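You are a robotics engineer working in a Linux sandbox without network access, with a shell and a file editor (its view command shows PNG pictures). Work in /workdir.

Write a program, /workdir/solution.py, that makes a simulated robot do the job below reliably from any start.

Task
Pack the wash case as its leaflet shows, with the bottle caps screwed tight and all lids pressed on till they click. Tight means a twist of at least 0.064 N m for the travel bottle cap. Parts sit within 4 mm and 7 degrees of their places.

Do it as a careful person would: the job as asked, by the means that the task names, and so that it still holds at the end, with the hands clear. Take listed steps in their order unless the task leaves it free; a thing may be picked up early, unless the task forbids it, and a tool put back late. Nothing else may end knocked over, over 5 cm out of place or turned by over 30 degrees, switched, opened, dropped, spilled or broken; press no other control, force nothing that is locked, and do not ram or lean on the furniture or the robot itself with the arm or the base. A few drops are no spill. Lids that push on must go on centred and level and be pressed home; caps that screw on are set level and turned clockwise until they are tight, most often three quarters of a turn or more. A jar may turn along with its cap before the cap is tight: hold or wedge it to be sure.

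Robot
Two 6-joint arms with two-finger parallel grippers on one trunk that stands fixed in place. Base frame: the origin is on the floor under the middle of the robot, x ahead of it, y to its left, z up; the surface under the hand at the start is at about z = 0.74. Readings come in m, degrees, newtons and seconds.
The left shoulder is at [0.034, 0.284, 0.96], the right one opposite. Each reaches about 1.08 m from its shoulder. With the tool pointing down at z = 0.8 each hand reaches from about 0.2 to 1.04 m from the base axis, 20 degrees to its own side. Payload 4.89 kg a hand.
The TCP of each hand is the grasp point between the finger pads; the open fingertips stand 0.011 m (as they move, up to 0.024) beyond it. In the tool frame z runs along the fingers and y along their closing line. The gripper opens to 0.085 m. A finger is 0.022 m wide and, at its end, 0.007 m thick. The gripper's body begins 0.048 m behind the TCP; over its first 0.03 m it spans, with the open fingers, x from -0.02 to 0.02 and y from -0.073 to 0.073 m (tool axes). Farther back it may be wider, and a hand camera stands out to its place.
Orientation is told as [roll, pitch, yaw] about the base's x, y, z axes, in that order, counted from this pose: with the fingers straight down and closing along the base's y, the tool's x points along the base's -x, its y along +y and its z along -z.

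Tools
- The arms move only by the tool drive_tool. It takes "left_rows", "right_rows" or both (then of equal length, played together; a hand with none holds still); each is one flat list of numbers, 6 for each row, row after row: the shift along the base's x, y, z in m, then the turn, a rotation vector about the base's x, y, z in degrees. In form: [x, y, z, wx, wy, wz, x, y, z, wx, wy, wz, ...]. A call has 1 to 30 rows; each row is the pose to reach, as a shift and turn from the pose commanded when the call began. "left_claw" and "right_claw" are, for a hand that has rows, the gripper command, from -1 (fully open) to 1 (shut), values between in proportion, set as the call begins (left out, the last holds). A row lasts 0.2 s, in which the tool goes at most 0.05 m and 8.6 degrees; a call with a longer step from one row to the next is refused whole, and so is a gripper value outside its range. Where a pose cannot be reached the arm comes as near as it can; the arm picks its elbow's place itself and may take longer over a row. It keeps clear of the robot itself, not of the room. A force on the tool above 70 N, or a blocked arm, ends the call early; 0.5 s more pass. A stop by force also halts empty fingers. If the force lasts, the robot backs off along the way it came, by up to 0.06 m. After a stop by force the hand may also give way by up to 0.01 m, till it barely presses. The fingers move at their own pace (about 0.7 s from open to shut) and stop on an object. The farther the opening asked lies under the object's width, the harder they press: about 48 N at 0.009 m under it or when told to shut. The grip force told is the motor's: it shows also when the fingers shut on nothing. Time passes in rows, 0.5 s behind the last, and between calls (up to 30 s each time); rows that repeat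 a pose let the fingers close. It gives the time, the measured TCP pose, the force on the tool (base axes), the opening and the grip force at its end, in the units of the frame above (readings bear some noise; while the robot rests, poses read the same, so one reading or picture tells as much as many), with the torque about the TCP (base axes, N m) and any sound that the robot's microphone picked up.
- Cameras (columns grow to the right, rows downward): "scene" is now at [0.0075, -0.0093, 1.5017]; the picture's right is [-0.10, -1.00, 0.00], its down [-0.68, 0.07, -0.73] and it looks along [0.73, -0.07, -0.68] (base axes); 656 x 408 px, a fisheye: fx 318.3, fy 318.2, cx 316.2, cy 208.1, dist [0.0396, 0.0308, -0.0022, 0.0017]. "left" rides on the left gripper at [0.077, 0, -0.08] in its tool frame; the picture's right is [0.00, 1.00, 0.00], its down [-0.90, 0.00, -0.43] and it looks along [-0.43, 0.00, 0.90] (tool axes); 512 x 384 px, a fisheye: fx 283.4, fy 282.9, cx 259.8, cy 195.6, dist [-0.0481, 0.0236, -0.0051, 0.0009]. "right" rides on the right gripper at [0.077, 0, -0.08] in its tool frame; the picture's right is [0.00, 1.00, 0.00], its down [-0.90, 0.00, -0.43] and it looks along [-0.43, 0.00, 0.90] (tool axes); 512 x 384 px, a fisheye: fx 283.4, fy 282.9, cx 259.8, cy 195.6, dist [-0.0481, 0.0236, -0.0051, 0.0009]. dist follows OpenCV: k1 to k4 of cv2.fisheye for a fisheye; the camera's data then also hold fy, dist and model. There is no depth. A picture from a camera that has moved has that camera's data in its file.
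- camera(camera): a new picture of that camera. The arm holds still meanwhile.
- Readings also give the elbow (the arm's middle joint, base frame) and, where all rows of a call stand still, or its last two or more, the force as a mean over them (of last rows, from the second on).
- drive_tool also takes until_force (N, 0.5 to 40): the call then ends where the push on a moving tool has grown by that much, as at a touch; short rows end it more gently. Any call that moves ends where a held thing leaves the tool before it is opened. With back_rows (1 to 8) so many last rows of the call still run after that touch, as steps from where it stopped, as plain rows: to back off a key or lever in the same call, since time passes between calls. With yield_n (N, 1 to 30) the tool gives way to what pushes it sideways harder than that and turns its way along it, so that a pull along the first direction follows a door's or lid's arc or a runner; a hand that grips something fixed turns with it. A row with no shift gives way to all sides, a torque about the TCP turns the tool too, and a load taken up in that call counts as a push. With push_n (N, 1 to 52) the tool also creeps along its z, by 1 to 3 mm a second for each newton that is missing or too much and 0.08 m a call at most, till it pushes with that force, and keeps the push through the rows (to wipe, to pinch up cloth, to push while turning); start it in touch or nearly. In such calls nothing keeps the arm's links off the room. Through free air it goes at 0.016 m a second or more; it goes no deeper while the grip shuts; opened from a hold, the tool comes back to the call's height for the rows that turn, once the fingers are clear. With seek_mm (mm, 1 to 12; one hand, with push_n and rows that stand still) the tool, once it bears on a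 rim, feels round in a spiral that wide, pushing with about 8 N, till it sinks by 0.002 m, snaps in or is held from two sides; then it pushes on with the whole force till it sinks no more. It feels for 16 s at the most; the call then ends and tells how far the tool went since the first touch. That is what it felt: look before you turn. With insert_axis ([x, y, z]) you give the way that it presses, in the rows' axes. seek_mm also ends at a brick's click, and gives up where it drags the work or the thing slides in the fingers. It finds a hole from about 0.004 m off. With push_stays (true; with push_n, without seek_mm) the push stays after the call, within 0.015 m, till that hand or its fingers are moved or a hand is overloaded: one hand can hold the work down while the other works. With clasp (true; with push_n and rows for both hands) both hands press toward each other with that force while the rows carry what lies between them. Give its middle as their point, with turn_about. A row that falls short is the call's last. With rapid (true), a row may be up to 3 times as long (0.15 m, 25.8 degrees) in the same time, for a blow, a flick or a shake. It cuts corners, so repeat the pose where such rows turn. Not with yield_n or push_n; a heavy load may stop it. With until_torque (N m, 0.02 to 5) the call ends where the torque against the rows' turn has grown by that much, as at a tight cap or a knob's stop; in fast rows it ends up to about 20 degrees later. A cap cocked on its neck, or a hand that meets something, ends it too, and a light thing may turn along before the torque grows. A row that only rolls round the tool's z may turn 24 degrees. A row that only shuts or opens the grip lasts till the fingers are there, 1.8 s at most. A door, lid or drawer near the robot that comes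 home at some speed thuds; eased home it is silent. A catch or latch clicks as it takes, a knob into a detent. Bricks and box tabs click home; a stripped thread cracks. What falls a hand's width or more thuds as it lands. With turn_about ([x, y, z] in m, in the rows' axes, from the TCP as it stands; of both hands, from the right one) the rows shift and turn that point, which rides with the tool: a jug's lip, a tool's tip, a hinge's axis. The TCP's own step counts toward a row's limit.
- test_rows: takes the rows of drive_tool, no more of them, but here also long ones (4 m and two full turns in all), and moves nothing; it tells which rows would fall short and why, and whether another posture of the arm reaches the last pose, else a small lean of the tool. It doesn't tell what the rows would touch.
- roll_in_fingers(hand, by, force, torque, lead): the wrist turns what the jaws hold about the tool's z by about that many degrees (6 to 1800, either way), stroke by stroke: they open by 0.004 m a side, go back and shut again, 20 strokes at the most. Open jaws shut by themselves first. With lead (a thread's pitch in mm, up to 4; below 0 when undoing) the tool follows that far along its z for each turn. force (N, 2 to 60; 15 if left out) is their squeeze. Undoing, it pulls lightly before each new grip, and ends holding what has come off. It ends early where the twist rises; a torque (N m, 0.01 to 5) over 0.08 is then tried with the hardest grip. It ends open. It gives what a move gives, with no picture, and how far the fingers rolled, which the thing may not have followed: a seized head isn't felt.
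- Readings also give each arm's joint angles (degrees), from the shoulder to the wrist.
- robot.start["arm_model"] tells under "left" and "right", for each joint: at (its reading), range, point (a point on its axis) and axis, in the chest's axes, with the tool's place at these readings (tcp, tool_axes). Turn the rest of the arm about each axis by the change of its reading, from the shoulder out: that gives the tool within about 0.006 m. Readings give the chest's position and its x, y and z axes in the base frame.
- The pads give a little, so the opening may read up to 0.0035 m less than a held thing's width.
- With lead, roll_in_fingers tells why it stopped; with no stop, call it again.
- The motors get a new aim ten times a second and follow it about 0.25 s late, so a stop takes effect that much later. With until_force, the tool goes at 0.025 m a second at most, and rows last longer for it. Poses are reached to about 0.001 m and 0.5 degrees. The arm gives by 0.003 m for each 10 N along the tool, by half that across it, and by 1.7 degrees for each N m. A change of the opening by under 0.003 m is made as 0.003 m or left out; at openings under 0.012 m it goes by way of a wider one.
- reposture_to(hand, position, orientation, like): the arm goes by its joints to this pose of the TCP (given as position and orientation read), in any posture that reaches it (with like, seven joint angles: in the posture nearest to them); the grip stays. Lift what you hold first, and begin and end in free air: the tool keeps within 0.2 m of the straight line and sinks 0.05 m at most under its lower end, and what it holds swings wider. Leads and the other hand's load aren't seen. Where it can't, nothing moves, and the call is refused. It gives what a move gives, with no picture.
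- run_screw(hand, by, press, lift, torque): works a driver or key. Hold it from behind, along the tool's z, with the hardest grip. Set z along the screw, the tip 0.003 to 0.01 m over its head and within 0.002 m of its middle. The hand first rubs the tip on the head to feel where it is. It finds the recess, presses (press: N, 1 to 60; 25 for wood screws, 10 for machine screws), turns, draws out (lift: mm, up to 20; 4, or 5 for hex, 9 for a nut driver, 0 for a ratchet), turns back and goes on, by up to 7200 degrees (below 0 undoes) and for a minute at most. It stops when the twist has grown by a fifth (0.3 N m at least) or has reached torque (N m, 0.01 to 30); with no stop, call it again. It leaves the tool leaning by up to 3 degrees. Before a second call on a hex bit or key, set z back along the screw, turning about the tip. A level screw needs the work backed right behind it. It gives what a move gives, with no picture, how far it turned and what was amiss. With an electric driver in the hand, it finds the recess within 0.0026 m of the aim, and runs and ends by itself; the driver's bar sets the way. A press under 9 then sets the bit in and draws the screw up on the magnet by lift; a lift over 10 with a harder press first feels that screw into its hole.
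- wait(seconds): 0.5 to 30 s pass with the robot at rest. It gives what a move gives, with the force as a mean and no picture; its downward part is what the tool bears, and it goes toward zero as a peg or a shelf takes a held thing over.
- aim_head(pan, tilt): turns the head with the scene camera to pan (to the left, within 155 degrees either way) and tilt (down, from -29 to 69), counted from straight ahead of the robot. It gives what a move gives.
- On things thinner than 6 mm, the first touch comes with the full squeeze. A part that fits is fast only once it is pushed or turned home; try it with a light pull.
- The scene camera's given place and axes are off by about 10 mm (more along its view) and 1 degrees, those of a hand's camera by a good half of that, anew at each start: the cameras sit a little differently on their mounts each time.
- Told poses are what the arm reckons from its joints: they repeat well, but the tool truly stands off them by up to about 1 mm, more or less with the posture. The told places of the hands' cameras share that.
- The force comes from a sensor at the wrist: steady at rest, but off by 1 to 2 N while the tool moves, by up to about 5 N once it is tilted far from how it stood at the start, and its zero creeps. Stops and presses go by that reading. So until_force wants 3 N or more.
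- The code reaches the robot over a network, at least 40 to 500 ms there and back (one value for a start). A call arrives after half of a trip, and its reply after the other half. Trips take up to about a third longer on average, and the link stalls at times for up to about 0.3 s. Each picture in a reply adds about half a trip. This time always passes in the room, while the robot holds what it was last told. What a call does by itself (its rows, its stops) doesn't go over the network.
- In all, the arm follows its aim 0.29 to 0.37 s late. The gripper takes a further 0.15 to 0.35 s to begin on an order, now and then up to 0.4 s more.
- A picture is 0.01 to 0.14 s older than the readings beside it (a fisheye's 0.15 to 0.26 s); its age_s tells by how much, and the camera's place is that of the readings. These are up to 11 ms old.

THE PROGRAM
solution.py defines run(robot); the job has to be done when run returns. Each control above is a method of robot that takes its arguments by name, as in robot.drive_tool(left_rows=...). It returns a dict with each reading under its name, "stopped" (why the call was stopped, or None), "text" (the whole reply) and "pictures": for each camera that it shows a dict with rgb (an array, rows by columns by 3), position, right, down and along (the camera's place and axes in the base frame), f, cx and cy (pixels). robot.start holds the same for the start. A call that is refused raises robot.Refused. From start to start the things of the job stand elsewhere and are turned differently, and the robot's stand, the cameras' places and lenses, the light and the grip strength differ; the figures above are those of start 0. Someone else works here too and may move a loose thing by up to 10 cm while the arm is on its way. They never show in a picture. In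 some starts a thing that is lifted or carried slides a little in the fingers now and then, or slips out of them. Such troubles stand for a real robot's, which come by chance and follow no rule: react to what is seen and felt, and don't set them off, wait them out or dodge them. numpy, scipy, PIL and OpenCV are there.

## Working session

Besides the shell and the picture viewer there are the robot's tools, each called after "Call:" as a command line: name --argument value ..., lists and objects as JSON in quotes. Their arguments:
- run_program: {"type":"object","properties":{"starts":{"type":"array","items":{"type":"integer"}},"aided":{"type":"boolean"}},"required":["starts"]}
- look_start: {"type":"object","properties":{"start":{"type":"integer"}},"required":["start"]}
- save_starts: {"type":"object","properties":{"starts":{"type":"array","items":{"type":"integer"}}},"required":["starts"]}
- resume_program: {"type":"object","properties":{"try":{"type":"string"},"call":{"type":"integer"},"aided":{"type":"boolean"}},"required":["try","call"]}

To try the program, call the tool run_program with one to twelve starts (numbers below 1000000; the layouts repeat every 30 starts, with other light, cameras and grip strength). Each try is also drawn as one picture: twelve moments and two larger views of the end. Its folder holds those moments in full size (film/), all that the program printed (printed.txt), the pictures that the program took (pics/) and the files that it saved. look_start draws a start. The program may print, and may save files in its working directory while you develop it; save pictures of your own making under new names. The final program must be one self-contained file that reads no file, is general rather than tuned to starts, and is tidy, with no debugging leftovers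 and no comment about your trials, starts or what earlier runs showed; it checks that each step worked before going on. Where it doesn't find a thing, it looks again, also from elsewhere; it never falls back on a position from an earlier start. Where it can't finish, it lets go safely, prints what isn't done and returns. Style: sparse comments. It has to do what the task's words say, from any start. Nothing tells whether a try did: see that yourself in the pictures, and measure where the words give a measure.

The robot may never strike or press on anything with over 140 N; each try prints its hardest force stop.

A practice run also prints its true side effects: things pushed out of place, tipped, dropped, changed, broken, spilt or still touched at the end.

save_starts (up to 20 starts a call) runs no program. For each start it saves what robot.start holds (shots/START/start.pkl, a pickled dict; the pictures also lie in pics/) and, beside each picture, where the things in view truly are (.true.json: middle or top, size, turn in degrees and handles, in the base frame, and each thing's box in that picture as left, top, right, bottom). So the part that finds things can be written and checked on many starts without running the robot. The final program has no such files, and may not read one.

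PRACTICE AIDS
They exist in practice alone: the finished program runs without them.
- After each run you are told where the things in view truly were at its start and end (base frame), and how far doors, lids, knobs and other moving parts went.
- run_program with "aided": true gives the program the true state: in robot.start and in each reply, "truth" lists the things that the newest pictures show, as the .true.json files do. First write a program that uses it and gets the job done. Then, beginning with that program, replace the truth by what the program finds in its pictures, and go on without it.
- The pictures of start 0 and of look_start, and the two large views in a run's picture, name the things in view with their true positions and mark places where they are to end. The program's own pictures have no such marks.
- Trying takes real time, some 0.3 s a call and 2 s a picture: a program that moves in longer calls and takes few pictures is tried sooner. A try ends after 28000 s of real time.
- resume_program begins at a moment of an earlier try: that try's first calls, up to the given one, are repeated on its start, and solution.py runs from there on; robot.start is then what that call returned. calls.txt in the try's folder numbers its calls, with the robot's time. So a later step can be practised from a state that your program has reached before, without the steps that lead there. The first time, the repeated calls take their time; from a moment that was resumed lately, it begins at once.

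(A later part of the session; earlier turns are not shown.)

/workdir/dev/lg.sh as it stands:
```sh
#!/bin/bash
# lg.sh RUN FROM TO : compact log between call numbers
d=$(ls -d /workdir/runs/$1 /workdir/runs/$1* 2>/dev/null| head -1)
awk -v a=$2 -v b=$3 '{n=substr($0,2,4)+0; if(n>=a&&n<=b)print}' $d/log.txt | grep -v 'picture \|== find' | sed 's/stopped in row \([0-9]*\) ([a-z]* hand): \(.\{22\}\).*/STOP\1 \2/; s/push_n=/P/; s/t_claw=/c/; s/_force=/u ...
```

Call:
run_program --starts '[3,5,15,17,11,14,20,21,22,23]' --aided true

```text
start 3: the program ran to its end; ended at 788 s after 389 calls; force stops 0; side effects: case brush is still touched; picture: runs/029_start3/film.png
truly, at the start (base frame, m): wash case middle [0.809, -0.029, 0.757], turned -73.0 degrees; shampoo bottle middle [0.646, 0.126, 0.781], turned 119.0 degrees; shower gel bottle middle [0.73, 0.286, 0.781], turned 105.0 degrees; conditioner bottle middle [0.712, 0.207, 0.781], turned 98.0 degrees; day cream pot middle [0.647, 0.023, 0.754], turned 118.0 degrees; night cream pot middle [0.623, 0.194, 0.754], turned 80.0 degrees; toothbrush tube middle [0.997, 0.371, 0.789], turned -5.0 degrees; travel soap dish middle [0.626, -0.11, 0.749], turned -88.0 degrees; guest soap middle [0.696, -0.24, 0.752], turned -142.0 degrees; travel bottle cap middle [0.805, 0.38, 0.75], turned -39.0 degrees; travel bottle cap middle [0.825, 0.152, 0.75], turned -102.0 degrees; travel bottle cap middle [0.888, 0.148, 0.75], turned -163.0 degrees; cream pot lid middle [0.873, 0.248, 0.748], turned -118.0 degrees; cream pot lid middle [0.663, 0.398, 0.748], turned 160.0 degrees; soap dish lid middle [0.659, -0.402, 0.751], turned -114.0 degrees; wash case lid middle [0.941, -0.347, 0.797], turned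 37.0 degrees
truly, at the end (base frame, m): wash case middle [0.817, -0.038, 0.757], turned -75.0 degrees; shampoo bottle middle [0.829, 0.041, 0.789], turned 175.0 degrees; shower gel bottle middle [0.843, -0.009, 0.789], turned 69.0 degrees; conditioner bottle middle [0.856, -0.059, 0.789], turned -153.0 degrees; day cream pot middle [0.647, 0.023, 0.754], turned 118.0 degrees; night cream pot middle [0.623, 0.194, 0.754], turned 80.0 degrees; toothbrush tube middle [0.867, -0.104, 0.843], turned -120.0 degrees; travel soap dish middle [0.626, -0.11, 0.749], turned -88.0 degrees; guest soap middle [0.696, -0.24, 0.752], turned -142.0 degrees; travel bottle cap middle [0.843, -0.009, 0.828], turned 135.0 degrees; travel bottle cap middle [0.856, -0.059, 0.828], turned -173.0 degrees; travel bottle cap middle [0.829, 0.041, 0.828], turned 102.0 degrees; cream pot lid middle [0.873, 0.248, 0.748], turned -118.0 degrees; cream pot lid middle [0.663, 0.398, 0.748], turned 160.0 degrees; soap dish lid middle [0.659, -0.402, 0.751], turned -114.0 degrees; wash case lid middle [0.941, -0.347, 0.797], turned 37.0 degrees
[338] there is no place to put down the toothbrush tube; trying again
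[385] the wash case has moved; trying again
[388] there is no place to put down the toothbrush tube; trying again
[388] there is no place to put down the toothbrush tube; trying again
[388] there is no place to put down the toothbrush tube; trying again
[388] there is no place to put down the toothbrush tube; trying again
[388] there is no place to put down the toothbrush tube; trying again
[388] there is no place to put down the toothbrush tube; giving up
[388] Stopped: there is no place to put down the toothbrush tube.
[388] there is no place to put down the toothbrush tube
[388] Not done: toothbrush tube, day cream pot, night cream pot, day cream pot's lid, night cream pot's lid, soap dish, soap, soap dish lid, wash case lid.
time 787.0 calls 388 cpu 29 VERDICT BAD toothbrush tube:[-1.7  2.3 49. ] day cream pot:[-120.8   -2.6  -24.9] night cream pot:unseen day cream pot's lid:[105.2 222.4 -47.2] caps [541, 541, 540]

start 5: the program ran to its end; ended at 1009 s after 486 calls; force stops 0; side effects: none; picture: runs/029_start5/film.png
truly, at the start (base frame, m): wash case middle [0.788, 0.103, 0.757], turned -175.0 degrees; shampoo bottle middle [0.905, -0.052, 0.781], turned -89.0 degrees; shower gel bottle middle [0.748, 0.427, 0.781], turned -31.0 degrees; conditioner bottle middle [0.885, 0.353, 0.781], turned -104.0 degrees; day cream pot middle [0.891, 0.235, 0.754], turned -36.0 degrees; night cream pot middle [0.993, 0.297, 0.754], turned -168.0 degrees; toothbrush tube middle [0.829, 0.336, 0.789], turned 124.0 degrees; travel soap dish middle [0.669, -0.092, 0.749], turned -127.0 degrees; guest soap middle [0.848, -0.145, 0.752], turned -167.0 degrees; travel bottle cap middle [0.842, -0.053, 0.75], turned 27.0 degrees; travel bottle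 cap middle [0.71, 0.345, 0.75], turned -116.0 degrees; travel bottle cap middle [0.823, 0.255, 0.75], turned 27.0 degrees; cream pot lid middle [0.674, 0.265, 0.748], turned -154.0 degrees; cream pot lid middle [0.613, 0.134, 0.748], turned -173.0 degrees; soap dish lid middle [0.687, -0.358, 0.751], turned 148.0 degrees; wash case lid middle [0.954, -0.389, 0.797], turned -91.0 degrees
truly, at the end (base frame, m): wash case middle [0.79, 0.104, 0.757], turned -175.0 degrees; shampoo bottle middle [0.867, 0.078, 0.789], turned 11.0 degrees; shower gel bottle middle [0.815, 0.073, 0.789], turned -102.0 degrees; conditioner bottle middle [0.764, 0.069, 0.789], turned -127.0 degrees; day cream pot middle [0.862, 0.14, 0.779], turned 45.0 degrees; night cream pot middle [0.807, 0.136, 0.779], turned 76.0 degrees; toothbrush tube middle [0.714, 0.064, 0.794], turned -31.0 degrees; travel soap dish middle [0.734, 0.131, 0.775], turned 5.0 degrees; guest soap middle [0.733, 0.131, 0.783], turned 5.0 degrees; travel bottle cap middle [0.815, 0.073, 0.828], turned -154.0 degrees; travel bottle cap middle [0.867, 0.078, 0.828], turned -66.0 degrees; travel bottle cap middle [0.764, 0.069, 0.828], turned -6.0 degrees; cream pot lid middle [0.807, 0.136, 0.795], turned -150.0 degrees; cream pot lid middle [0.862, 0.14, 0.795], turned -89.0 degrees; soap dish lid middle [0.734, 0.131, 0.789], turned -175.0 degrees; wash case lid middle [0.954, -0.389, 0.797], turned -91.0 degrees
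[266] the fingers did not take the day cream pot as meant; trying again
[281] the fingers did not take the day cream pot as meant; trying again
[483] the wash case lid cannot be gripped where it is; trying again
[483] the wash case lid cannot be gripped where it is; trying again
[483] the wash case lid cannot be gripped where it is; trying again
[483] the wash case lid cannot be gripped where it is; trying again
[483] the wash case lid cannot be gripped where it is; trying again
[483] the wash case lid cannot be gripped where it is; trying again
[483] the wash case lid cannot be gripped where it is; trying again
[483] the wash case lid cannot be gripped where it is; giving up
[483] Stopped: the wash case lid cannot be gripped where it is.
[485] Not done: wash case lid.
time 1009.1 calls 485 cpu 41 VERDICT BAD wash case lid:[ 164. -493.  -24.] caps [540, 540, 540]

start 15: the program ran to its end; ended at 1153 s after 522 calls; force stops 0; side effects: none; picture: runs/029_start15/film.png
truly, at the start (base frame, m): wash case middle [0.852, -0.046, 0.757], turned -92.0 degrees; shampoo bottle middle [0.606, 0.209, 0.781], turned 92.0 degrees; shower gel bottle middle [0.719, 0.228, 0.781], turned -180.0 degrees; conditioner bottle middle [0.687, 0.516, 0.781], turned 121.0 degrees; day cream pot middle [0.821, 0.445, 0.754], turned 65.0 degrees; night cream pot middle [0.839, 0.169, 0.754], turned 12.0 degrees; toothbrush tube middle [0.675, 0.413, 0.789], turned 29.0 degrees; travel soap dish middle [0.655, -0.114, 0.749], turned 1.0 degrees; guest soap middle [0.71, -0.013, 0.752], turned -117.0 degrees; travel bottle cap middle [0.906, 0.143, 0.75], turned 174.0 degrees; travel bottle cap middle [0.607, 0.416, 0.75], turned -125.0 degrees; travel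 bottle cap middle [0.779, 0.112, 0.75], turned -9.0 degrees; cream pot lid middle [0.631, 0.029, 0.748], turned -163.0 degrees; cream pot lid middle [0.661, 0.101, 0.748], turned -31.0 degrees; soap dish lid middle [0.653, -0.218, 0.751], turned 161.0 degrees; wash case lid middle [0.963, -0.312, 0.797], turned -52.0 degrees
truly, at the end (base frame, m): wash case middle [0.853, -0.044, 0.757], turned -93.0 degrees; shampoo bottle middle [0.889, 0.028, 0.789], turned -146.0 degrees; shower gel bottle middle [0.886, -0.024, 0.789], turned -58.0 degrees; conditioner bottle middle [0.884, -0.076, 0.789], turned -40.0 degrees; day cream pot middle [0.826, 0.031, 0.779], turned 3.0 degrees; night cream pot middle [0.823, -0.024, 0.779], turned -25.0 degrees; toothbrush tube middle [0.881, -0.126, 0.794], turned -75.0 degrees; travel soap dish middle [0.818, -0.097, 0.775], turned 87.0 degrees; guest soap middle [0.818, -0.097, 0.783], turned 87.0 degrees; travel bottle cap middle [0.889, 0.028, 0.828], turned 36.0 degrees; travel bottle cap middle [0.884, -0.076, 0.828], turned -55.0 degrees; travel bottle cap middle [0.886, -0.024, 0.828], turned -57.0 degrees; cream pot lid middle [0.823, -0.024, 0.795], turned 34.0 degrees; cream pot lid middle [0.826, 0.031, 0.795], turned -125.0 degrees; soap dish lid middle [0.818, -0.097, 0.789], turned 87.0 degrees; wash case lid middle [0.853, -0.044, 0.821], turned 87.0 degrees
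[215] the conditioner bottle's cap has moved; trying again
[521] The wash case is packed and shut.
time 1152.6 calls 521 cpu 42 VERDICT ok caps [540, 539, 538]

start 17: the program ran to its end; ended at 1295 s after 542 calls; force stops 0; side effects: none; picture: runs/029_start17/film.png
truly, at the start (base frame, m): wash case middle [0.887, -0.078, 0.757], turned 89.0 degrees; shampoo bottle middle [0.9, 0.325, 0.781], turned 120.0 degrees; shower gel bottle middle [1.013, 0.357, 0.781], turned -100.0 degrees; conditioner bottle middle [0.868, 0.251, 0.781], turned -156.0 degrees; day cream pot middle [0.789, 0.422, 0.754], turned -153.0 degrees; night cream pot middle [0.733, -0.053, 0.754], turned 155.0 degrees; toothbrush tube middle [0.751, 0.108, 0.789], turned -161.0 degrees; travel soap dish middle [0.76, -0.21, 0.749], turned -80.0 degrees; guest soap middle [0.679, -0.194, 0.752], turned -65.0 degrees; travel bottle cap middle [1.055, 0.285, 0.75], turned 39.0 degrees; travel bottle cap middle [0.721, 0.041, 0.75], turned 179.0 degrees; travel bottle cap middle [0.684, 0.372, 0.75], turned -54.0 degrees; cream pot lid middle [0.873, 0.144, 0.748], turned 21.0 degrees; cream pot lid middle [0.751, 0.178, 0.748], turned 46.0 degrees; soap dish lid middle [0.782, -0.376, 0.751], turned 73.0 degrees; wash case lid middle [0.948, -0.427, 0.797], turned -106.0 degrees
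truly, at the end (base frame, m): wash case middle [0.89, -0.079, 0.757], turned 89.0 degrees; shampoo bottle middle [0.857, -0.153, 0.789], turned 12.0 degrees; shower gel bottle middle [0.858, -0.1, 0.789], turned 152.0 degrees; conditioner bottle middle [0.86, -0.048, 0.789], turned 102.0 degrees; day cream pot middle [0.92, -0.154, 0.779], turned 85.0 degrees; night cream pot middle [0.92, -0.099, 0.779], turned 13.0 degrees; toothbrush tube middle [0.86, 0.001, 0.794], turned 168.0 degrees; travel bottle cap middle [0.857, -0.153, 0.828], turned 131.0 degrees; travel bottle cap middle [0.86, -0.048, 0.828], turned -156.0 degrees; travel bottle cap middle [0.858, -0.1, 0.828], turned -28.0 degrees; cream pot lid middle [0.92, -0.154, 0.795], turned -70.0 degrees; cream pot lid middle [0.92, -0.099, 0.795], turned 24.0 degrees; soap dish lid middle [0.923, -0.026, 0.789], turned -91.0 degrees; wash case lid middle [0.89, -0.079, 0.821], turned -91.0 degrees
[277] the fingers did not take the day cream pot as meant; trying again
[296] the day cream pot is to be gripped anew; trying again
[335] the night cream pot slipped out of the fingers; trying again
[541] The wash case is packed and shut.
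time 1294.7 calls 541 cpu 47 VERDICT BAD soap dish:unseen soap:unseen caps [540, 540, 541]

start 11: the program ran to its end; ended at 1114 s after 481 calls; force stops 0; side effects: none; picture: runs/029_start11/film.png
truly, at the start (base frame, m): wash case middle [0.729, 0.014, 0.757], turned -19.0 degrees; shampoo bottle middle [0.885, 0.186, 0.781], turned -178.0 degrees; shower gel bottle middle [0.812, 0.177, 0.781], turned -172.0 degrees; conditioner bottle middle [0.901, 0.056, 0.781], turned 146.0 degrees; day cream pot middle [0.655, 0.438, 0.754], turned 96.0 degrees; night cream pot middle [0.782, 0.475, 0.754], turned -160.0 degrees; toothbrush tube middle [0.717, 0.171, 0.789], turned -120.0 degrees; travel soap dish middle [0.663, -0.177, 0.749], turned 126.0 degrees; guest soap middle [0.821, -0.169, 0.752], turned -42.0 degrees; travel bottle cap middle [0.856, 0.442, 0.75], turned 176.0 degrees; travel bottle cap middle [0.938, 0.263, 0.75], turned -116.0 degrees; travel bottle cap middle [0.909, 0.351, 0.75], turned 174.0 degrees; cream pot lid middle [0.632, 0.188, 0.748], turned -63.0 degrees; cream pot lid middle [0.693, 0.348, 0.748], turned 142.0 degrees; soap dish lid middle [0.634, -0.36, 0.751], turned 125.0 degrees; wash case lid middle [0.813, -0.386, 0.797], turned 97.0 degrees
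truly, at the end (base frame, m): wash case middle [0.733, 0.014, 0.757], turned -19.0 degrees; shampoo bottle middle [0.674, 0.069, 0.789], turned 164.0 degrees; shower gel bottle middle [0.723, 0.052, 0.789], turned 167.0 degrees; conditioner bottle middle [0.772, 0.035, 0.789], turned -27.0 degrees; day cream pot middle [0.652, 0.009, 0.779], turned 86.0 degrees; night cream pot middle [0.704, -0.009, 0.779], turned 130.0 degrees; toothbrush tube middle [0.818, 0.019, 0.794], turned -9.0 degrees; travel soap dish middle [0.773, -0.032, 0.775], turned -19.0 degrees; guest soap middle [0.773, -0.032, 0.783], turned -18.0 degrees; travel bottle cap middle [0.772, 0.035, 0.828], turned -11.0 degrees; travel bottle cap middle [0.723, 0.052, 0.828], turned -96.0 degrees; travel bottle cap middle [0.674, 0.069, 0.828], turned -65.0 degrees; cream pot lid middle [0.652, 0.009, 0.795], turned -43.0 degrees; cream pot lid middle [0.704, -0.009, 0.795], turned -5.0 degrees; soap dish lid middle [0.773, -0.032, 0.789], turned 160.0 degrees; wash case lid middle [0.733, 0.014, 0.821], turned -19.0 degrees
[101] the shampoo bottle's cap has moved; trying again
[480] The wash case is packed and shut.
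time 1113.2 calls 480 cpu 36 VERDICT ok caps [540, 540, 540]

start 14: the program ran to its end; ended at 1122 s after 514 calls; force stops 0; side effects: none; picture: runs/029_start14/film.png
truly, at the start (base frame, m): wash case middle [0.887, 0.064, 0.757], turned -88.0 degrees; shampoo bottle middle [0.9, 0.318, 0.781], turned 18.0 degrees; shower gel bottle middle [0.869, 0.246, 0.781], turned -4.0 degrees; conditioner bottle middle [0.727, 0.46, 0.781], turned 8.0 degrees; day cream pot middle [0.757, 0.321, 0.754], turned -13.0 degrees; night cream pot middle [0.784, 0.572, 0.754], turned -93.0 degrees; toothbrush tube middle [0.705, 0.244, 0.789], turned 89.0 degrees; travel soap dish middle [0.756, -0.057, 0.749], turned -74.0 degrees; guest soap middle [0.775, -0.175, 0.752], turned -122.0 degrees; travel bottle cap middle [0.943, 0.566, 0.75], turned 54.0 degrees; travel bottle cap middle [0.89, 0.383, 0.75], turned 91.0 degrees; travel bottle cap middle [0.909, 0.473, 0.75], turned -133.0 degrees; cream pot lid middle [0.734, 0.185, 0.748], turned -151.0 degrees; cream pot lid middle [1.089, 0.435, 0.748], turned 132.0 degrees; soap dish lid middle [0.742, -0.287, 0.751], turned 116.0 degrees; wash case lid middle [0.95, -0.3, 0.797], turned 117.0 degrees
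truly, at the end (base frame, m): wash case middle [0.891, 0.064, 0.757], turned -89.0 degrees; shampoo bottle middle [0.923, 0.138, 0.789], turned 128.0 degrees; shower gel bottle middle [0.923, 0.086, 0.789], turned 89.0 degrees; conditioner bottle middle [0.924, 0.034, 0.789], turned -125.0 degrees; day cream pot middle [0.859, 0.138, 0.779], turned -103.0 degrees; night cream pot middle [0.861, 0.083, 0.779], turned -123.0 degrees; toothbrush tube middle [0.924, -0.016, 0.794], turned -150.0 degrees; travel soap dish middle [0.861, 0.01, 0.775], turned 91.0 degrees; travel bottle cap middle [0.923, 0.086, 0.828], turned 178.0 degrees; travel bottle cap middle [0.924, 0.034, 0.828], turned -1.0 degrees; travel bottle cap middle [0.923, 0.138, 0.828], turned -70.0 degrees; cream pot lid middle [0.859, 0.138, 0.795], turned 159.0 degrees; cream pot lid middle [0.861, 0.083, 0.795], turned -167.0 degrees; soap dish lid middle [0.861, 0.01, 0.789], turned -89.0 degrees; wash case lid middle [0.891, 0.064, 0.821], turned -89.0 degrees
[513] The wash case is packed and shut.
time 1121.5 calls 513 cpu 38 VERDICT BAD soap:unseen caps [540, 539, 540]

start 20: the program ran to its end; ended at 109 s after 50 calls; force stops 0; side effects: none; picture: runs/029_start20/film.png
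truly, at the start (base frame, m): wash case middle [0.809, -0.031, 0.757], turned -179.0 degrees; shampoo bottle middle [0.901, 0.105, 0.781], turned 41.0 degrees; shower gel bottle middle [1.084, 0.382, 0.781], turned -116.0 degrees; conditioner bottle middle [0.853, 0.454, 0.781], turned 147.0 degrees; day cream pot middle [0.792, 0.569, 0.754], turned -132.0 degrees; night cream pot middle [0.952, 0.388, 0.754], turned -93.0 degrees; toothbrush tube middle [0.663, 0.347, 0.789], turned -81.0 degrees; travel soap dish middle [0.627, -0.061, 0.749], turned -125.0 degrees; guest soap middle [0.636, -0.184, 0.752], turned 158.0 degrees; travel bottle cap middle [0.846, 0.267, 0.75], turned 39.0 degrees; travel bottle cap middle [0.762, 0.363, 0.75], turned -46.0 degrees; travel bottle cap middle [0.727, 0.188, 0.75], turned -33.0 degrees; cream pot lid middle [0.619, 0.232, 0.748], turned -14.0 degrees; cream pot lid middle [0.648, 0.105, 0.748], turned -92.0 degrees; soap dish lid middle [0.727, -0.328, 0.751], turned 72.0 degrees; wash case lid middle [0.913, -0.258, 0.797], turned -114.0 degrees
truly, at the end (base frame, m): wash case middle [0.809, -0.031, 0.757], turned -179.0 degrees; shampoo bottle middle [0.883, -0.062, 0.789], turned 71.0 degrees; shower gel bottle middle [1.084, 0.382, 0.781], turned -116.0 degrees; conditioner bottle middle [0.853, 0.454, 0.781], turned 147.0 degrees; day cream pot middle [0.792, 0.569, 0.754], turned -132.0 degrees; night cream pot middle [0.952, 0.388, 0.754], turned -93.0 degrees; toothbrush tube middle [0.663, 0.347, 0.789], turned -81.0 degrees; travel soap dish middle [0.627, -0.061, 0.749], turned -125.0 degrees; guest soap middle [0.636, -0.184, 0.752], turned 158.0 degrees; travel bottle cap middle [0.846, 0.267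, 0.75], turned 39.0 degrees; travel bottle cap middle [0.762, 0.363, 0.75], turned -46.0 degrees; travel bottle cap middle [0.727, 0.188, 0.75], turned -33.0 degrees; cream pot lid middle [0.619, 0.232, 0.748], turned -14.0 degrees; cream pot lid middle [0.648, 0.105, 0.748], turned -92.0 degrees; soap dish lid middle [0.727, -0.328, 0.751], turned 72.0 degrees; wash case lid middle [0.913, -0.258, 0.797], turned -114.0 degrees
[48] the shower gel bottle cannot be gripped where it is; trying again
[48] the shower gel bottle cannot be gripped where it is; trying again
[48] the shower gel bottle cannot be gripped where it is; trying again
[48] the shower gel bottle cannot be gripped where it is; trying again
[48] the shower gel bottle cannot be gripped where it is; trying again
[48] the shower gel bottle cannot be gripped where it is; trying again
[48] the shower gel bottle cannot be gripped where it is; trying again
[48] the shower gel bottle cannot be gripped where it is; giving up
[48] Stopped: the shower gel bottle cannot be gripped where it is.
[49] Not done: shower gel bottle, conditioner bottle, shampoo bottle's cap, shower gel bottle's cap, conditioner bottle's cap, toothbrush tube, day cream pot, night cream pot, day cream pot's lid, night cream pot's lid, soap dish, soap, soap dish lid, wash case lid.
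time 108.8 calls 49 cpu 11 VERDICT BAD shower gel bottle:[252.3 444.9  -8.5] conditioner bottle:[ 73.5 517.8  -8.5] shampoo bottle's cap:[-156.8  250.   -78.3] shower gel bottle's cap:[-104.7  250.9  -78.3] caps []

start 21: the program ran to its end; ended at 1227 s after 532 calls; force stops 0; side effects: none; picture: runs/029_start21/film.png
truly, at the start (base frame, m): wash case middle [0.789, -0.004, 0.757], turned -91.0 degrees; shampoo bottle middle [0.837, 0.201, 0.781], turned -109.0 degrees; shower gel bottle middle [0.824, 0.267, 0.781], turned 169.0 degrees; conditioner bottle middle [0.902, 0.324, 0.781], turned 42.0 degrees; day cream pot middle [0.641, 0.399, 0.754], turned 149.0 degrees; night cream pot middle [0.668, 0.128, 0.754], turned -152.0 degrees; toothbrush tube middle [0.681, 0.266, 0.789], turned 65.0 degrees; travel soap dish middle [0.65, -0.137, 0.749], turned 77.0 degrees; guest soap middle [0.704, -0.267, 0.752], turned -59.0 degrees; travel bottle cap middle [0.689, 0.332, 0.75], turned 5.0 degrees; travel bottle cap middle [0.687, 0.207, 0.75], turned 171.0 degrees; travel bottle cap middle [0.617, 0.207, 0.75], turned -58.0 degrees; cream pot lid middle [0.91, 0.022, 0.748], turned 158.0 degrees; cream pot lid middle [0.603, 0.33, 0.748], turned -4.0 degrees; soap dish lid middle [0.669, -0.379, 0.751], turned -134.0 degrees; wash case lid middle [0.864, -0.331, 0.797], turned -65.0 degrees
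truly, at the end (base frame, m): wash case middle [0.787, -0.003, 0.757], turned -92.0 degrees; shampoo bottle middle [0.823, 0.069, 0.789], turned 146.0 degrees; shower gel bottle middle [0.821, 0.017, 0.789], turned 77.0 degrees; conditioner bottle middle [0.819, -0.035, 0.789], turned -105.0 degrees; day cream pot middle [0.76, 0.072, 0.779], turned -113.0 degrees; night cream pot middle [0.757, 0.016, 0.779], turned -135.0 degrees; toothbrush tube middle [0.816, -0.083, 0.794], turned 173.0 degrees; travel soap dish middle [0.754, -0.055, 0.775], turned 88.0 degrees; guest soap middle [0.754, -0.055, 0.783], turned -93.0 degrees; travel bottle cap middle [0.819, -0.035, 0.828], turned 79.0 degrees; travel bottle cap middle [0.821, 0.017, 0.828], turned 18.0 degrees; travel bottle cap middle [0.823, 0.069, 0.828], turned -173.0 degrees; cream pot lid middle [0.76, 0.072, 0.795], turned 146.0 degrees; cream pot lid middle [0.757, 0.016, 0.795], turned 144.0 degrees; soap dish lid middle [0.754, -0.055, 0.789], turned 88.0 degrees; wash case lid middle [0.787, -0.003, 0.821], turned 88.0 degrees
[531] The wash case is packed and shut.
time 1226.3 calls 531 cpu 42 VERDICT ok caps [540, 541, 540]

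start 22: the program ran to its end; ended at 1137 s after 755 calls; force stops 0; side effects: none; picture: runs/029_start22/film.png
truly, at the start (base frame, m): wash case middle [0.797, -0.08, 0.757], turned -91.0 degrees; shampoo bottle middle [0.667, 0.144, 0.781], turned 95.0 degrees; shower gel bottle middle [0.811, 0.25, 0.781], turned -95.0 degrees; conditioner bottle middle [0.708, 0.243, 0.781], turned -95.0 degrees; day cream pot middle [0.663, 0.053, 0.754], turned 150.0 degrees; night cream pot middle [0.784, 0.079, 0.754], turned -69.0 degrees; toothbrush tube middle [0.857, 0.114, 0.789], turned -148.0 degrees; travel soap dish middle [0.716, -0.346, 0.749], turned -155.0 degrees; guest soap middle [0.618, -0.247, 0.752], turned -83.0 degrees; travel bottle cap middle [0.908, 0.037, 0.75], turned 103.0 degrees; travel bottle cap middle [0.716, 0.313, 0.75], turned 160.0 degrees; travel bottle cap middle [0.615, 0.313, 0.75], turned -99.0 degrees; cream pot lid middle [0.627, -0.122, 0.748], turned -158.0 degrees; cream pot lid middle [0.621, -0.043, 0.748], turned -16.0 degrees; soap dish lid middle [0.699, -0.48, 0.751], turned 0.0 degrees; wash case lid middle [0.927, -0.416, 0.797], turned 64.0 degrees
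truly, at the end (base frame, m): wash case middle [0.797, -0.08, 0.757], turned -91.0 degrees; shampoo bottle middle [0.831, -0.007, 0.789], turned -156.0 degrees; shower gel bottle middle [0.83, -0.059, 0.789], turned 23.0 degrees; conditioner bottle middle [0.828, -0.111, 0.789], turned 24.0 degrees; day cream pot middle [0.663, 0.053, 0.754], turned 150.0 degrees; night cream pot middle [0.784, 0.079, 0.754], turned -69.0 degrees; toothbrush tube middle [0.857, 0.114, 0.789], turned -148.0 degrees; travel soap dish middle [0.716, -0.346, 0.749], turned -155.0 degrees; guest soap middle [0.618, -0.247, 0.752], turned -83.0 degrees; travel bottle cap middle [0.724, 0.107, 0.75], turned 115.0 degrees; travel bottle cap middle [0.716, 0.313, 0.75], turned 160.0 degrees; travel bottle cap middle [0.615, 0.313, 0.75], turned -99.0 degrees; cream pot lid middle [0.627, -0.122, 0.748], turned -158.0 degrees; cream pot lid middle [0.621, -0.043, 0.748], turned -16.0 degrees; soap dish lid middle [0.699, -0.48, 0.751], turned 0.0 degrees; wash case lid middle [0.927, -0.416, 0.797], turned 64.0 degrees
[110] the shampoo bottle's cap slipped out of the fingers; trying again
[207] the shampoo bottle's cap does not go in; trying again
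[298] the shampoo bottle's cap does not go in; trying again
[389] the shampoo bottle's cap does not go in; trying again
[480] the shampoo bottle's cap does not go in; trying again
[571] the shampoo bottle's cap does not go in; trying again
[662] the shampoo bottle's cap does not go in; trying again
[753] the shampoo bottle's cap does not go in; giving up
[753] Stopped: the shampoo bottle's cap does not go in.
[754] Not done: shampoo bottle's cap, shower gel bottle's cap, conditioner bottle's cap, toothbrush tube, day cream pot, night cream pot, day cream pot's lid, night cream pot's lid, soap dish, soap, soap dish lid, wash case lid.
time 1137.2 calls 754 cpu 57 VERDICT BAD shampoo bottle's cap:[-106.6  113.4  -78.2] shower gel bottle's cap:[-105.7  165.5  -78.2] conditioner bottle's cap:[-104.8  217.7  -78.2] toothbrush tube:[ 29.1 274.   -5. ] caps []

start 23: the program ran to its end; ended at 1115 s after 491 calls; force stops 0; side effects: none; picture: runs/029_start23/film.png
truly, at the start (base frame, m): wash case middle [0.782, -0.05, 0.757], turned -90.0 degrees; shampoo bottle middle [0.666, 0.045, 0.781], turned -64.0 degrees; shower gel bottle middle [0.89, -0.161, 0.781], turned 12.0 degrees; conditioner bottle middle [0.655, 0.336, 0.781], turned -154.0 degrees; day cream pot middle [0.618, 0.409, 0.754], turned 5.0 degrees; night cream pot middle [0.88, 0.154, 0.754], turned -143.0 degrees; toothbrush tube middle [0.666, 0.227, 0.789], turned -36.0 degrees; travel soap dish middle [0.639, -0.17, 0.749], turned 4.0 degrees; guest soap middle [0.71, -0.338, 0.752], turned -98.0 degrees; travel bottle cap middle [0.637, -0.017, 0.75], turned 142.0 degrees; travel bottle cap middle [0.603, 0.111, 0.75], turned -25.0 degrees; travel bottle cap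 middle [0.75, 0.095, 0.75], turned -162.0 degrees; cream pot lid middle [0.73, 0.21, 0.748], turned -121.0 degrees; cream pot lid middle [0.876, 0.31, 0.748], turned 131.0 degrees; soap dish lid middle [0.709, -0.466, 0.751], turned 51.0 degrees; wash case lid middle [0.918, -0.396, 0.797], turned 59.0 degrees
truly, at the end (base frame, m): wash case middle [0.781, -0.05, 0.757], turned -91.0 degrees; shampoo bottle middle [0.814, 0.023, 0.789], turned -148.0 degrees; shower gel bottle middle [0.814, -0.029, 0.789], turned -87.0 degrees; conditioner bottle middle [0.813, -0.081, 0.789], turned 33.0 degrees; day cream pot middle [0.751, 0.024, 0.779], turned -65.0 degrees; night cream pot middle [0.751, -0.032, 0.779], turned -102.0 degrees; toothbrush tube middle [0.812, -0.13, 0.794], turned -67.0 degrees; travel soap dish middle [0.749, -0.104, 0.775], turned 89.0 degrees; guest soap middle [0.75, -0.104, 0.783], turned -91.0 degrees; travel bottle cap middle [0.813, -0.081, 0.828], turned 69.0 degrees; travel bottle cap middle [0.814, 0.023, 0.828], turned 22.0 degrees; travel bottle cap middle [0.814, -0.029, 0.828], turned -130.0 degrees; cream pot lid middle [0.751, -0.032, 0.795], turned -142.0 degrees; cream pot lid middle [0.751, 0.024, 0.795], turned 119.0 degrees; soap dish lid middle [0.749, -0.104, 0.789], turned 90.0 degrees; wash case lid middle [0.781, -0.05, 0.821], turned -91.0 degrees
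[490] The wash case is packed and shut.
time 1115.0 calls 490 cpu 39 VERDICT ok caps [540, 540, 540]
```

```bash
cd /workdir/dev; n=$(grep "pack toothbrush" /workdir/runs/029_start3/log.txt | cut -c2-5); ./lg.sh 029_start3 $n $((n+34)) | cut -c1-175; echo; ./lg.sh 029_start22 92 125 | cut -c1-175
```

```text
247 r n5 d[0. 0. 0.] w[0. 0. 0.] c0.0941 -> p [849.7 -48.3 846.6] o [0.4 -0.3 -47.7] F [0. -0.3 0.2] T [0.09, 0.02, -0.04] g38.7/0 
247 ######## pack toothbrush tube cpu 19
248 r n3 d[0. 0. 43.82] w[0. 0. 0.] -> p [850.2 -48.1 890.4] o [0.5 -0.4 -47.7] F [0.5 -0.9 -0.5] T [0.13, 0.06, -0.07] g38.7/0 
249 r n19 d[-429.9 -221.91 139.14] w[-0.25 0.54 47.89] -> p [420.5 -269.9 1029.4] o [-0.2 0.1 0.] F [1. -0.1 -0.2] T [0.02, 0.16, -0.03] g38.7/0 
250 l n29 d[440.85 -363.59 -136.86] w[-19.85 9.98 125.29] c0.0706 -> p [860.7 -93.4 892.6] o [0.1 18. 126.7] F [-2.3 0.8 -0.8] T [-0.16, -0.3, 0.09] g39.3/0 
251 fit wash case give6 94/95=0.94 move [0.74 0.51 0.] [0. 0. 0.32]
251 errs wash case:[-0.11 0.25 0. -0.11] day cream pot:[-2.81 0.94 -0.1]
251 fit wash case give0.7 94/94=0.95 move [0.02 0. 0.] [0. 0. -0.01]
251 == pick toothbrush tube left Hold(width=25.5, tips=68, yaw=0.0, aside=0.0, cost=0.0) angles [-140. 18. 0.] cost 3.3
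252 l n24 d[-23.32 357.21 0.15] w[-0.02 -0.02 -169.6] c0.0706 -> p [837.7 263.8 892.9] o [0.1 18. -43.1] F [-0.6 0.4 -0.3] T [-0.09, -0.07, -0.03] g39.3/0 
253 l n15 d[157.43 105.69 -0.03] w[0. 0.01 -96.99] c0.0706 -> p [995. 369.3 892.6] o [0. 18. -139.8] F [-1.7 -0.3 0.5] T [-0.01, -0.2, -0.04] g39.3/0 
254 errs wash case:[-0.09 0.25 0. -0.12] day cream pot:[-2.81 0.94 -0.1]
255 l n1 d[-0.41 0.03 0.] w[0. 0. -0.06] -> p [994. 369.1 892.6] o [0. 18. -139.8] F [-1.6 0.4 -0.2] T [-0.1, -0.19, -0.07] g39.3/0 
256 l n6 d[0.16 0.08 -16.53] w[-0. -0. -0.06] uf7 -> p [994.7 369.2 876.3] o [0. 18. -139.8] F [-1.9 -0.3 0.1] T [0.0, -0.25, -0.05] g39.3/0 
257 errs wash case:[-0.09 0.25 0. -0.12] day cream pot:[-2.81 0.94 -0.1]
258 l n1 d[0.1 -0.19 0.] w[0. 0. -0.06] -> p [994.7 369.2 876.3] o [0. 18. -140.3] F [-2. -0.3 0.4] T [0.0, -0.25, -0.05] g39.3/0 
259 l n11 d[-0. -0.02 -42.02] w[0. -0. 0.09] uf7 -> p [994.8 369.3 834.5] o [0. 18. -140.3] F [-2.4 -0.2 0.9] T [-0.03, -0.3, -0.07] g39.3/0 
260 errs wash case:[-0.09 0.25 0. -0.12] day cream pot:[-2.81 0.94 -0.1]
261 l n5 d[0. 0. 0.] w[0. 0. 0.] c0.588 -> p [994.8 369.3 834.7] o [0. 18. -139.9] F [-1.5 -0.2 0.3] T [0.0, -0.21, -0.03] g26.0/43 
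262 fit toothbrush tube give1.0 25/60=0.38 move [-0.04 0.03 0.] [0. 0. 0.]
262 == place left
263 l n22 d[-156.24 -174.72 12.37] w[0. 0. 162.81] -> p [838.6 194.3 846.5] o [0.1 17.8 22.7] F [-1.2 0.1 -1.7] T [-0.07, -0.1, 0.0] g25.5/42 
264 l n25 d[23.62 -287.45 34.5] w[0. -0. 104.27] -> p [861.6 -93.6 881.2] o [0. 17.9 126.9] F [-2.1 1.2 -1.1] T [-0.19, -0.28, 0.02] g25.5/42 
265 SLID? [0.09 -0. 6.2] [0. -1.5 -0.]
265 fit wash case give6 59/105=0.54 move [-0.15 -0.59 0.] [0. 0. -0.77]
265 errs wash case:[0.77 -0.34 0. 0.12] toothbrush tube:[-6.71 9.49 5.6] day cream pot:[-2.81 0.94 -0.1]
265 fit wash case give0.7 53/93=0.54 move [0.06 0.01 0.] [0. 0. -0.03]
266 l n1 d[-3.57 2.62 1.71] w[-1.23 -0.91 -0.77] -> p [858.6 -90.9 882.9] o [-0.1 19.3 126.4] F [-2. 1.4 -1.4] T [-0.25, -0.27, 0.04] g25.5/41 
267 l n3 d[-0.06 0.1 -4.5] w[-0.07 -0.01 -0.07] uf6 -> p [858.7 -90.3 879.9] o [-0.1 19.3 126.3] F [-2.3 1.3 1.3] T [-0.17, -0.34, 0.06] g25.5/41 
268 l n2 d[-0.31 -0.25 -2.99] w[-0.22 -0.04 -0.14] -> p [858.3 -90.2 879.8] o [-0.1 19.8 125.9] F [-2.5 1.8 6.1] T [0.0, -0.33, 0.1] g25.5/41 
269 l n9 d[0.09 -0.35 -8.89] w[0.19 0.25 0.25] -> p [859.1 -91.2 879.5] o [-0.1 20.6 126.3] F [-2.6 2.6 19.2] T [-0.44, -0.51, 0.06] g25.5/41 
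269 LOWER toothbrush tube straight felt [-0.1 0.8 13.1] height 34.3
270 l n5 d[0. 0. 16.] w[-0. -0. -0.] -> p [858. -91.6 882.6] o [0.3 19.5 126.4] F [-2.2 0.8 -1.] T [-0.16, -0.28, 0.06] g25.5/41 
271 fit wash case give6 60/93=0.61 move [0.17 -0.05 0.] [0. 0. -0.]
271 errs wash case:[1. -0.38 0. 0.09] toothbrush tube:[-5.71 9.14 5.19] day cream pot:[-2.81 0.94 -0.1]
271 fit wash case give0.7 60/93=0.61 move [0. 0. 0.] [0. 0. 0.]
272 l n1 d[0.31 1.75 0.31] w[0.17 -0.23 -0.11] -> p [858.5 -89.3 882.6] o [0.3 19.5 126.4] F [-1.8 1.1 -1.6] T [-0.2, -0.27, 0.02] g25.5/41 
273 l n3 d[-0.06 -0.16 -4.41] w[0.05 -0.07 -0.03] uf6 -> p [858.1 -89.5 879.8] o [-0.3 19.6 126.2] F [-1.9 1.1 1.7] T [-0.23, -0.17, 0.0] g25.5/41 
274 l n2 d[0.06 -0.1 -1.92] w[-0.03 0.09 -0.03] -> p [858.6 -89.5 879.7] o [-0.2 19.7 126.1] F [-2.3 1.9 4.] T [-0.28, -0.21, 0.01] g25.5/42 
275 l n9 d[-0.29 -0.35 -8.79] w[0.05 0.27 0.02] -> p [858.7 -89.3 879.6] o [-0.2 20.2 126.] F [-2.8 2.8 17.2] T [-0.44, -0.27, 0.02] g25.5/42 
275 LOWER toothbrush tube straight felt [-0.5 0.9 13.2] height 34.3
276 l n5 d[0. 0. 16.] w[-0. 0. 0.] -> p [858.8 -89.5 883.6] o [0.2 19.3 126.3] F [-2.6 0.8 -1.6] T [-0.16, -0.36, 0.06] g25.5/41 
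277 SLID? [6.41 -0. -0.16] [0. 7.05 0.]
277 fit wash case give6 55/94=0.56 move [-0.14 0.04 0.] [0. 0. 0.24]
277 errs wash case:[0.86 0.66 0. 0.33] toothbrush tube:[-5.96 8.43 5.16] day cream pot:[-2.81 0.94 -0.1]
277 fit wash case give0.7 55/94=0.56 move [0.01 0. 0.] [0. 0. -0.]
278 l n1 d[0.63 -0.1 0.] w[-0.05 -0.27 0.19] -> p [858.8 -89.5 883.7] o [0.2 19.3 126.3] F [-2.8 0.8 -1.7] T [-0.18, -0.38, 0.05] g25.5/42 
279 l n4 d[0.19 -0.03 -5.22] w[-0.01 -0.08 0.06] uf6 -> p [859.2 -89.6 879.8] o [-0.2 19.7 126.1] F [-2.7 1.2 2.1] T [-0.24, -0.25, 0.04] g25.5/40 
280 l n2 d[0.07 -0. -1.92] w[0.01 0.08 0.08] -> p [859.1 -89.4 879.8] o [-0.2 19.8 126.1] F [-3. 1. 5.] T [-0.19, -0.22, 0.05] g25.5/41 
281 l n9 d[0.33 -0.2 -8.89] w[0.13 0.33 0.26] -> p [859.5 -89.7 879.7] o [0. 20. 126.6] F [-5.2 2.2 18.1] T [-0.29, -0.25, 0.04] g25.5/42 
281 LOWER toothbrush tube straight felt [-2.2 1.2 13.1] height 34.4

92 l n7 d[0.19 0.04 -5.97] w[-0. -0. 0.02] -> p [827.9 -108.7 838.] o [0. 12. 118.8] F [0.7 -0.6 0.9] T [0.11, 0.13, 0.01] g35.7/29 
93 l n19 d[0. 0. -26.] w[0. 0. -0.] uf5 -> p [827. -108.8 815.2] o [0. 12. 118.8] F [0.1 -0.4 1.3] T [0.08, 0.04, 0.03] g35.7/29 STOP19 the force on the tool 
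93 LOWER conditioner bottle straight felt [0.2 -0.1 0.1] height 0.2
94 l n5 d[0. 0. 0.] w[0. 0. 0.] c0.0471 -> p [827. -108.8 815.2] o [0. 12. 118.8] F [0.4 -0.5 1.2] T [0.1, 0.08, 0.01] g40.3/0 
95 l n6 d[0. 0. 77.2] w[0. 0. 0.] -> p [827.1 -108.7 892.1] o [0. 12. 118.8] F [0.1 -0.5 0.7] T [0.09, 0.04, 0.0] g40.3/0 
96 fit wash case give6 88/134=0.63 move [0.08 -0.58 0.] [0. 0. -0.04]
96 fit shampoo bottle's cap give6 13/13=0.72 move [0.73 0.79 0.] [0. 0. 0.]
96 fit night cream pot give6 16/24=0.55 move [-10.36 -5.36 0.] [0. 0. 0.]
96 errs wash case:[-0.11 -0.34 0. -0.26]
96 fit conditioner bottle give0.7 54/56=0.89 move [-0.32 0.13 0.] [0. 0. -0.]
96 ######## pack shampoo bottle's cap cpu 13
97 l n10 d[3.48 103.51 -0.42] w[0. 0. -30.06] c-0.0353 -> p [830.9 -5. 892.3] o [-0.2 12.2 88.7] F [0.8 -0.2 0.7] T [0.05, 0.1, -0.01] g44.3/0 
98 fit wash case give6 140/140=0.97 move [0.25 0.31 0.] [0. 0. -0.1]
98 fit night cream pot give6 16/30=0.46 move [0.54 1.05 0.] [0. 0. 0.]
98 errs wash case:[0.13 -0.03 0. -0.36]
98 fit shampoo bottle give0.7 54/55=0.90 move [0.07 -0.63 0.] [0. 0. -0.]
98 == pick shampoo bottle's cap left Hold(width=30, tips=6, yaw=0.0, aside=0.0, cost=0.0) angles [-160. 12. 0.] cost 0.9
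99 l n23 d[-26.62 53.83 -0.08] w[0.06 -0.06 -168.29] c-0.0353 -> p [804.1 48.2 891.4] o [-0.1 11.9 -79.5] F [-0.2 0.4 0.] T [-0.05, -0.02, -0.01] g44.3/0 
100 l n13 d[103.16 -11.66 -0.04] w[-0.03 -0.01 -80.15] c-0.0353 -> p [907. 37. 891.4] o [0.1 12.1 -159.6] F [-0.9 -1.5 0.5] T [0.2, -0.1, 0.05] g44.3/0 
101 fit wash case give6 35/35=0.88 move [-0.18 -0.57 0.] [0. 0. 0.04]
101 errs wash case:[0.13 -0.03 0. -0.36]
102 l n1 d[-0.95 -0.05 0.] w[0.02 0.04 -0.02] -> p [905.9 36.9 891.5] o [0.1 12.1 -159.5] F [0. -1.1 0.3] T [0.16, 0.0, 0.04] g44.3/0 
103 l n21 d[0.08 0.01 -93.69] w[0.02 0.04 -0.05] uf7 -> p [905.9 36.9 798.] o [0.1 12.1 -159.5] F [0. -1.5 0.8] T [0.21, 0.02, 0.06] g44.3/0 
104 errs wash case:[0.13 -0.03 0. -0.36]
105 l n1 d[0.05 -0.21 0.] w[0.02 0.04 -0.05] -> p [905.9 36.9 798.1] o [0.1 12.1 -159.5] F [0.1 -1.8 1.] T [0.24, 0.04, 0.08] g44.3/0 
106 l n8 d[0.07 -0.05 -26.54] w[0.02 0.04 -0.05] uf7 -> p [907.1 36.8 771.5] o [0. 11.9 -159.8] F [-0.2 -1.7 0.6] T [0.24, -0.01, 0.06] g44.3/0 
107 errs wash case:[0.13 -0.03 0. -0.36]
108 l n5 d[0. 0. 0.] w[0. 0. 0.] c0.482 -> p [907.2 36.8 771.6] o [0. 11.9 -159.8] F [-0.4 -1.3 0.7] T [0.17, -0.03, 0.05] g29.5/29 
109 fit shampoo bottle's cap give1.0 54/55=0.90 move [0.4 0.18 0.] [0. -0. -0.]
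109 == place left
110 l n15 d[-76.58 -45.26 103.61] w[-0.03 0.06 18.27] -> p [883.6 0.5 849.2] o [0.1 11.8 -153.] F [-0.9 -1.4 0.5] T [0.19, -0.09, 0.03] g20.8/0 STOP8 the held thing left th
110 PRINT the shampoo bottle's cap slipped out of the fingers; trying again
111 l n3 d[0. 0. 44.86] w[-0. 0. -0.02] -> p [883.9 0.8 893.7] o [0. 11.7 -153.1] F [-0.3 -1. 0.4] T [0.13, -0.03, 0.02] g20.8/0 
112 l n24 d[-40.47 21.65 142.1] w[-34.15 0.08 123.17] -> p [843.3 22.2 1036.4] o [-0.2 -16.1 -27.] F [-0.1 -1.5 1.] T [0.22, 0.03, 0.05] g20.8/0 
113 fit wash case give6 170/170=0.97 move [-0.16 -0.21 0.] [0. 0. 0.08]
113 errs wash case:[0.13 -0.03 0. -0.36]
114 l n24 d[-12.25 -26.81 -143.75] w[-20.64 34.7 111.64] c-0.0353 -> p [830.7 -4.8 892.6] o [0.2 17.8 88.6] F [1.1 0.4 0.8] T [-0.03, 0.15, -0.03] g44.0/0 
115 fit wash case give6 186/186=0.97 move [-0.28 0.14 0.] [0. 0. 0.06]
115 fit night cream pot give6 23/35=0.57 move [0.15 1.22 0.] [0. 0. 0.]
115 errs wash case:[-0.14 0.11 0. -0.3]
115 fit shampoo bottle give0.7 60/60=0.92 move [0.01 -0.2 0.] [0. 0. 0.]
115 == pick shampoo bottle's cap left Hold(width=30, tips=6, yaw=0.0, aside=0.0, cost=0.0) angles [-170. 18. 0.] cost 3.4
116 l n23 d[-37.3 47.2 -0.04] w[-0.06 0.05 -169.52] c-0.0353 -> p [793.3 42.7 892.2] o [-0.2 18.1 -81.] F [-0.5 0.1 -0.6] T [0.03, -0.07, -0.03] g44.0/0 
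117 l n14 d[132.44 -19.04 -0.02] w[0.03 0. -88.79] c-0.0353 -> p [925.8 23.4 892.6] o [0.2 18.1 -169.5] F [-0.5 -1.6 0.9] T [0.2, -0.04, 0.08] g44.0/0 
118 fit wash case give6 27/33=0.71 move [0.62 -0.41 0.] [0. 0. 0.32]
118 fit toothbrush tube give6 12/13=0.67 move [-0.13 -0.05 0.] [0. 0. 0.]
118 fit night cream pot give6 15/15=0.75 move [-0.08 0.31 0.] [0. 0. 0.]
118 errs wash case:[-0.14 0.11 0. -0.3]
119 l n1 d[-1.44 -0.22 0.] w[0.05 0.04 -0.04] -> p [924.8 23.6 892.7] o [0.2 18.1 -169.5] F [-0.1 -2.1 0.9] T [0.28, 0.03, 0.11] g44.0/0 
120 l n21 d[-0.08 -0.1 -94.08] w[0.05 0.04 -0.04] uf7 -> p [924.7 23.5 798.2] o [0.2 18.1 -169.5] F [-0.3 -2.1 1.1] T [0.29, 0.02, 0.1] g44.0/0 
121 errs wash case:[-0.14 0.11 0. -0.3]
122 l n1 d[0.15 0.01 0.] w[0.05 0.04 -0.04] -> p [924.7 23.5 798.3] o [0.2 18.1 -169.5] F [-0.3 -2. 1.] T [0.27, -0.01, 0.1] g44.0/0 
123 l n8 d[0.01 -0.05 -26.4] w[0.05 0.04 -0.04] uf7 -> p [924.6 23.3 771.6] o [-0.3 18.1 -169.7] F [-0.6 -2. 0.6] T [0.26, -0.05, 0.1] g44.0/0 
124 errs wash case:[-0.14 0.11 0. -0.3]
125 l n5 d[0. 0. 0.] w[0. 0. 0.] c0.482 -> p [924.6 23.3 771.7] o [-0.3 18.1 -169.7] F [-0.4 -1.6 0.4] T [0.23, -0.03, 0.09] g30.1/29 
```

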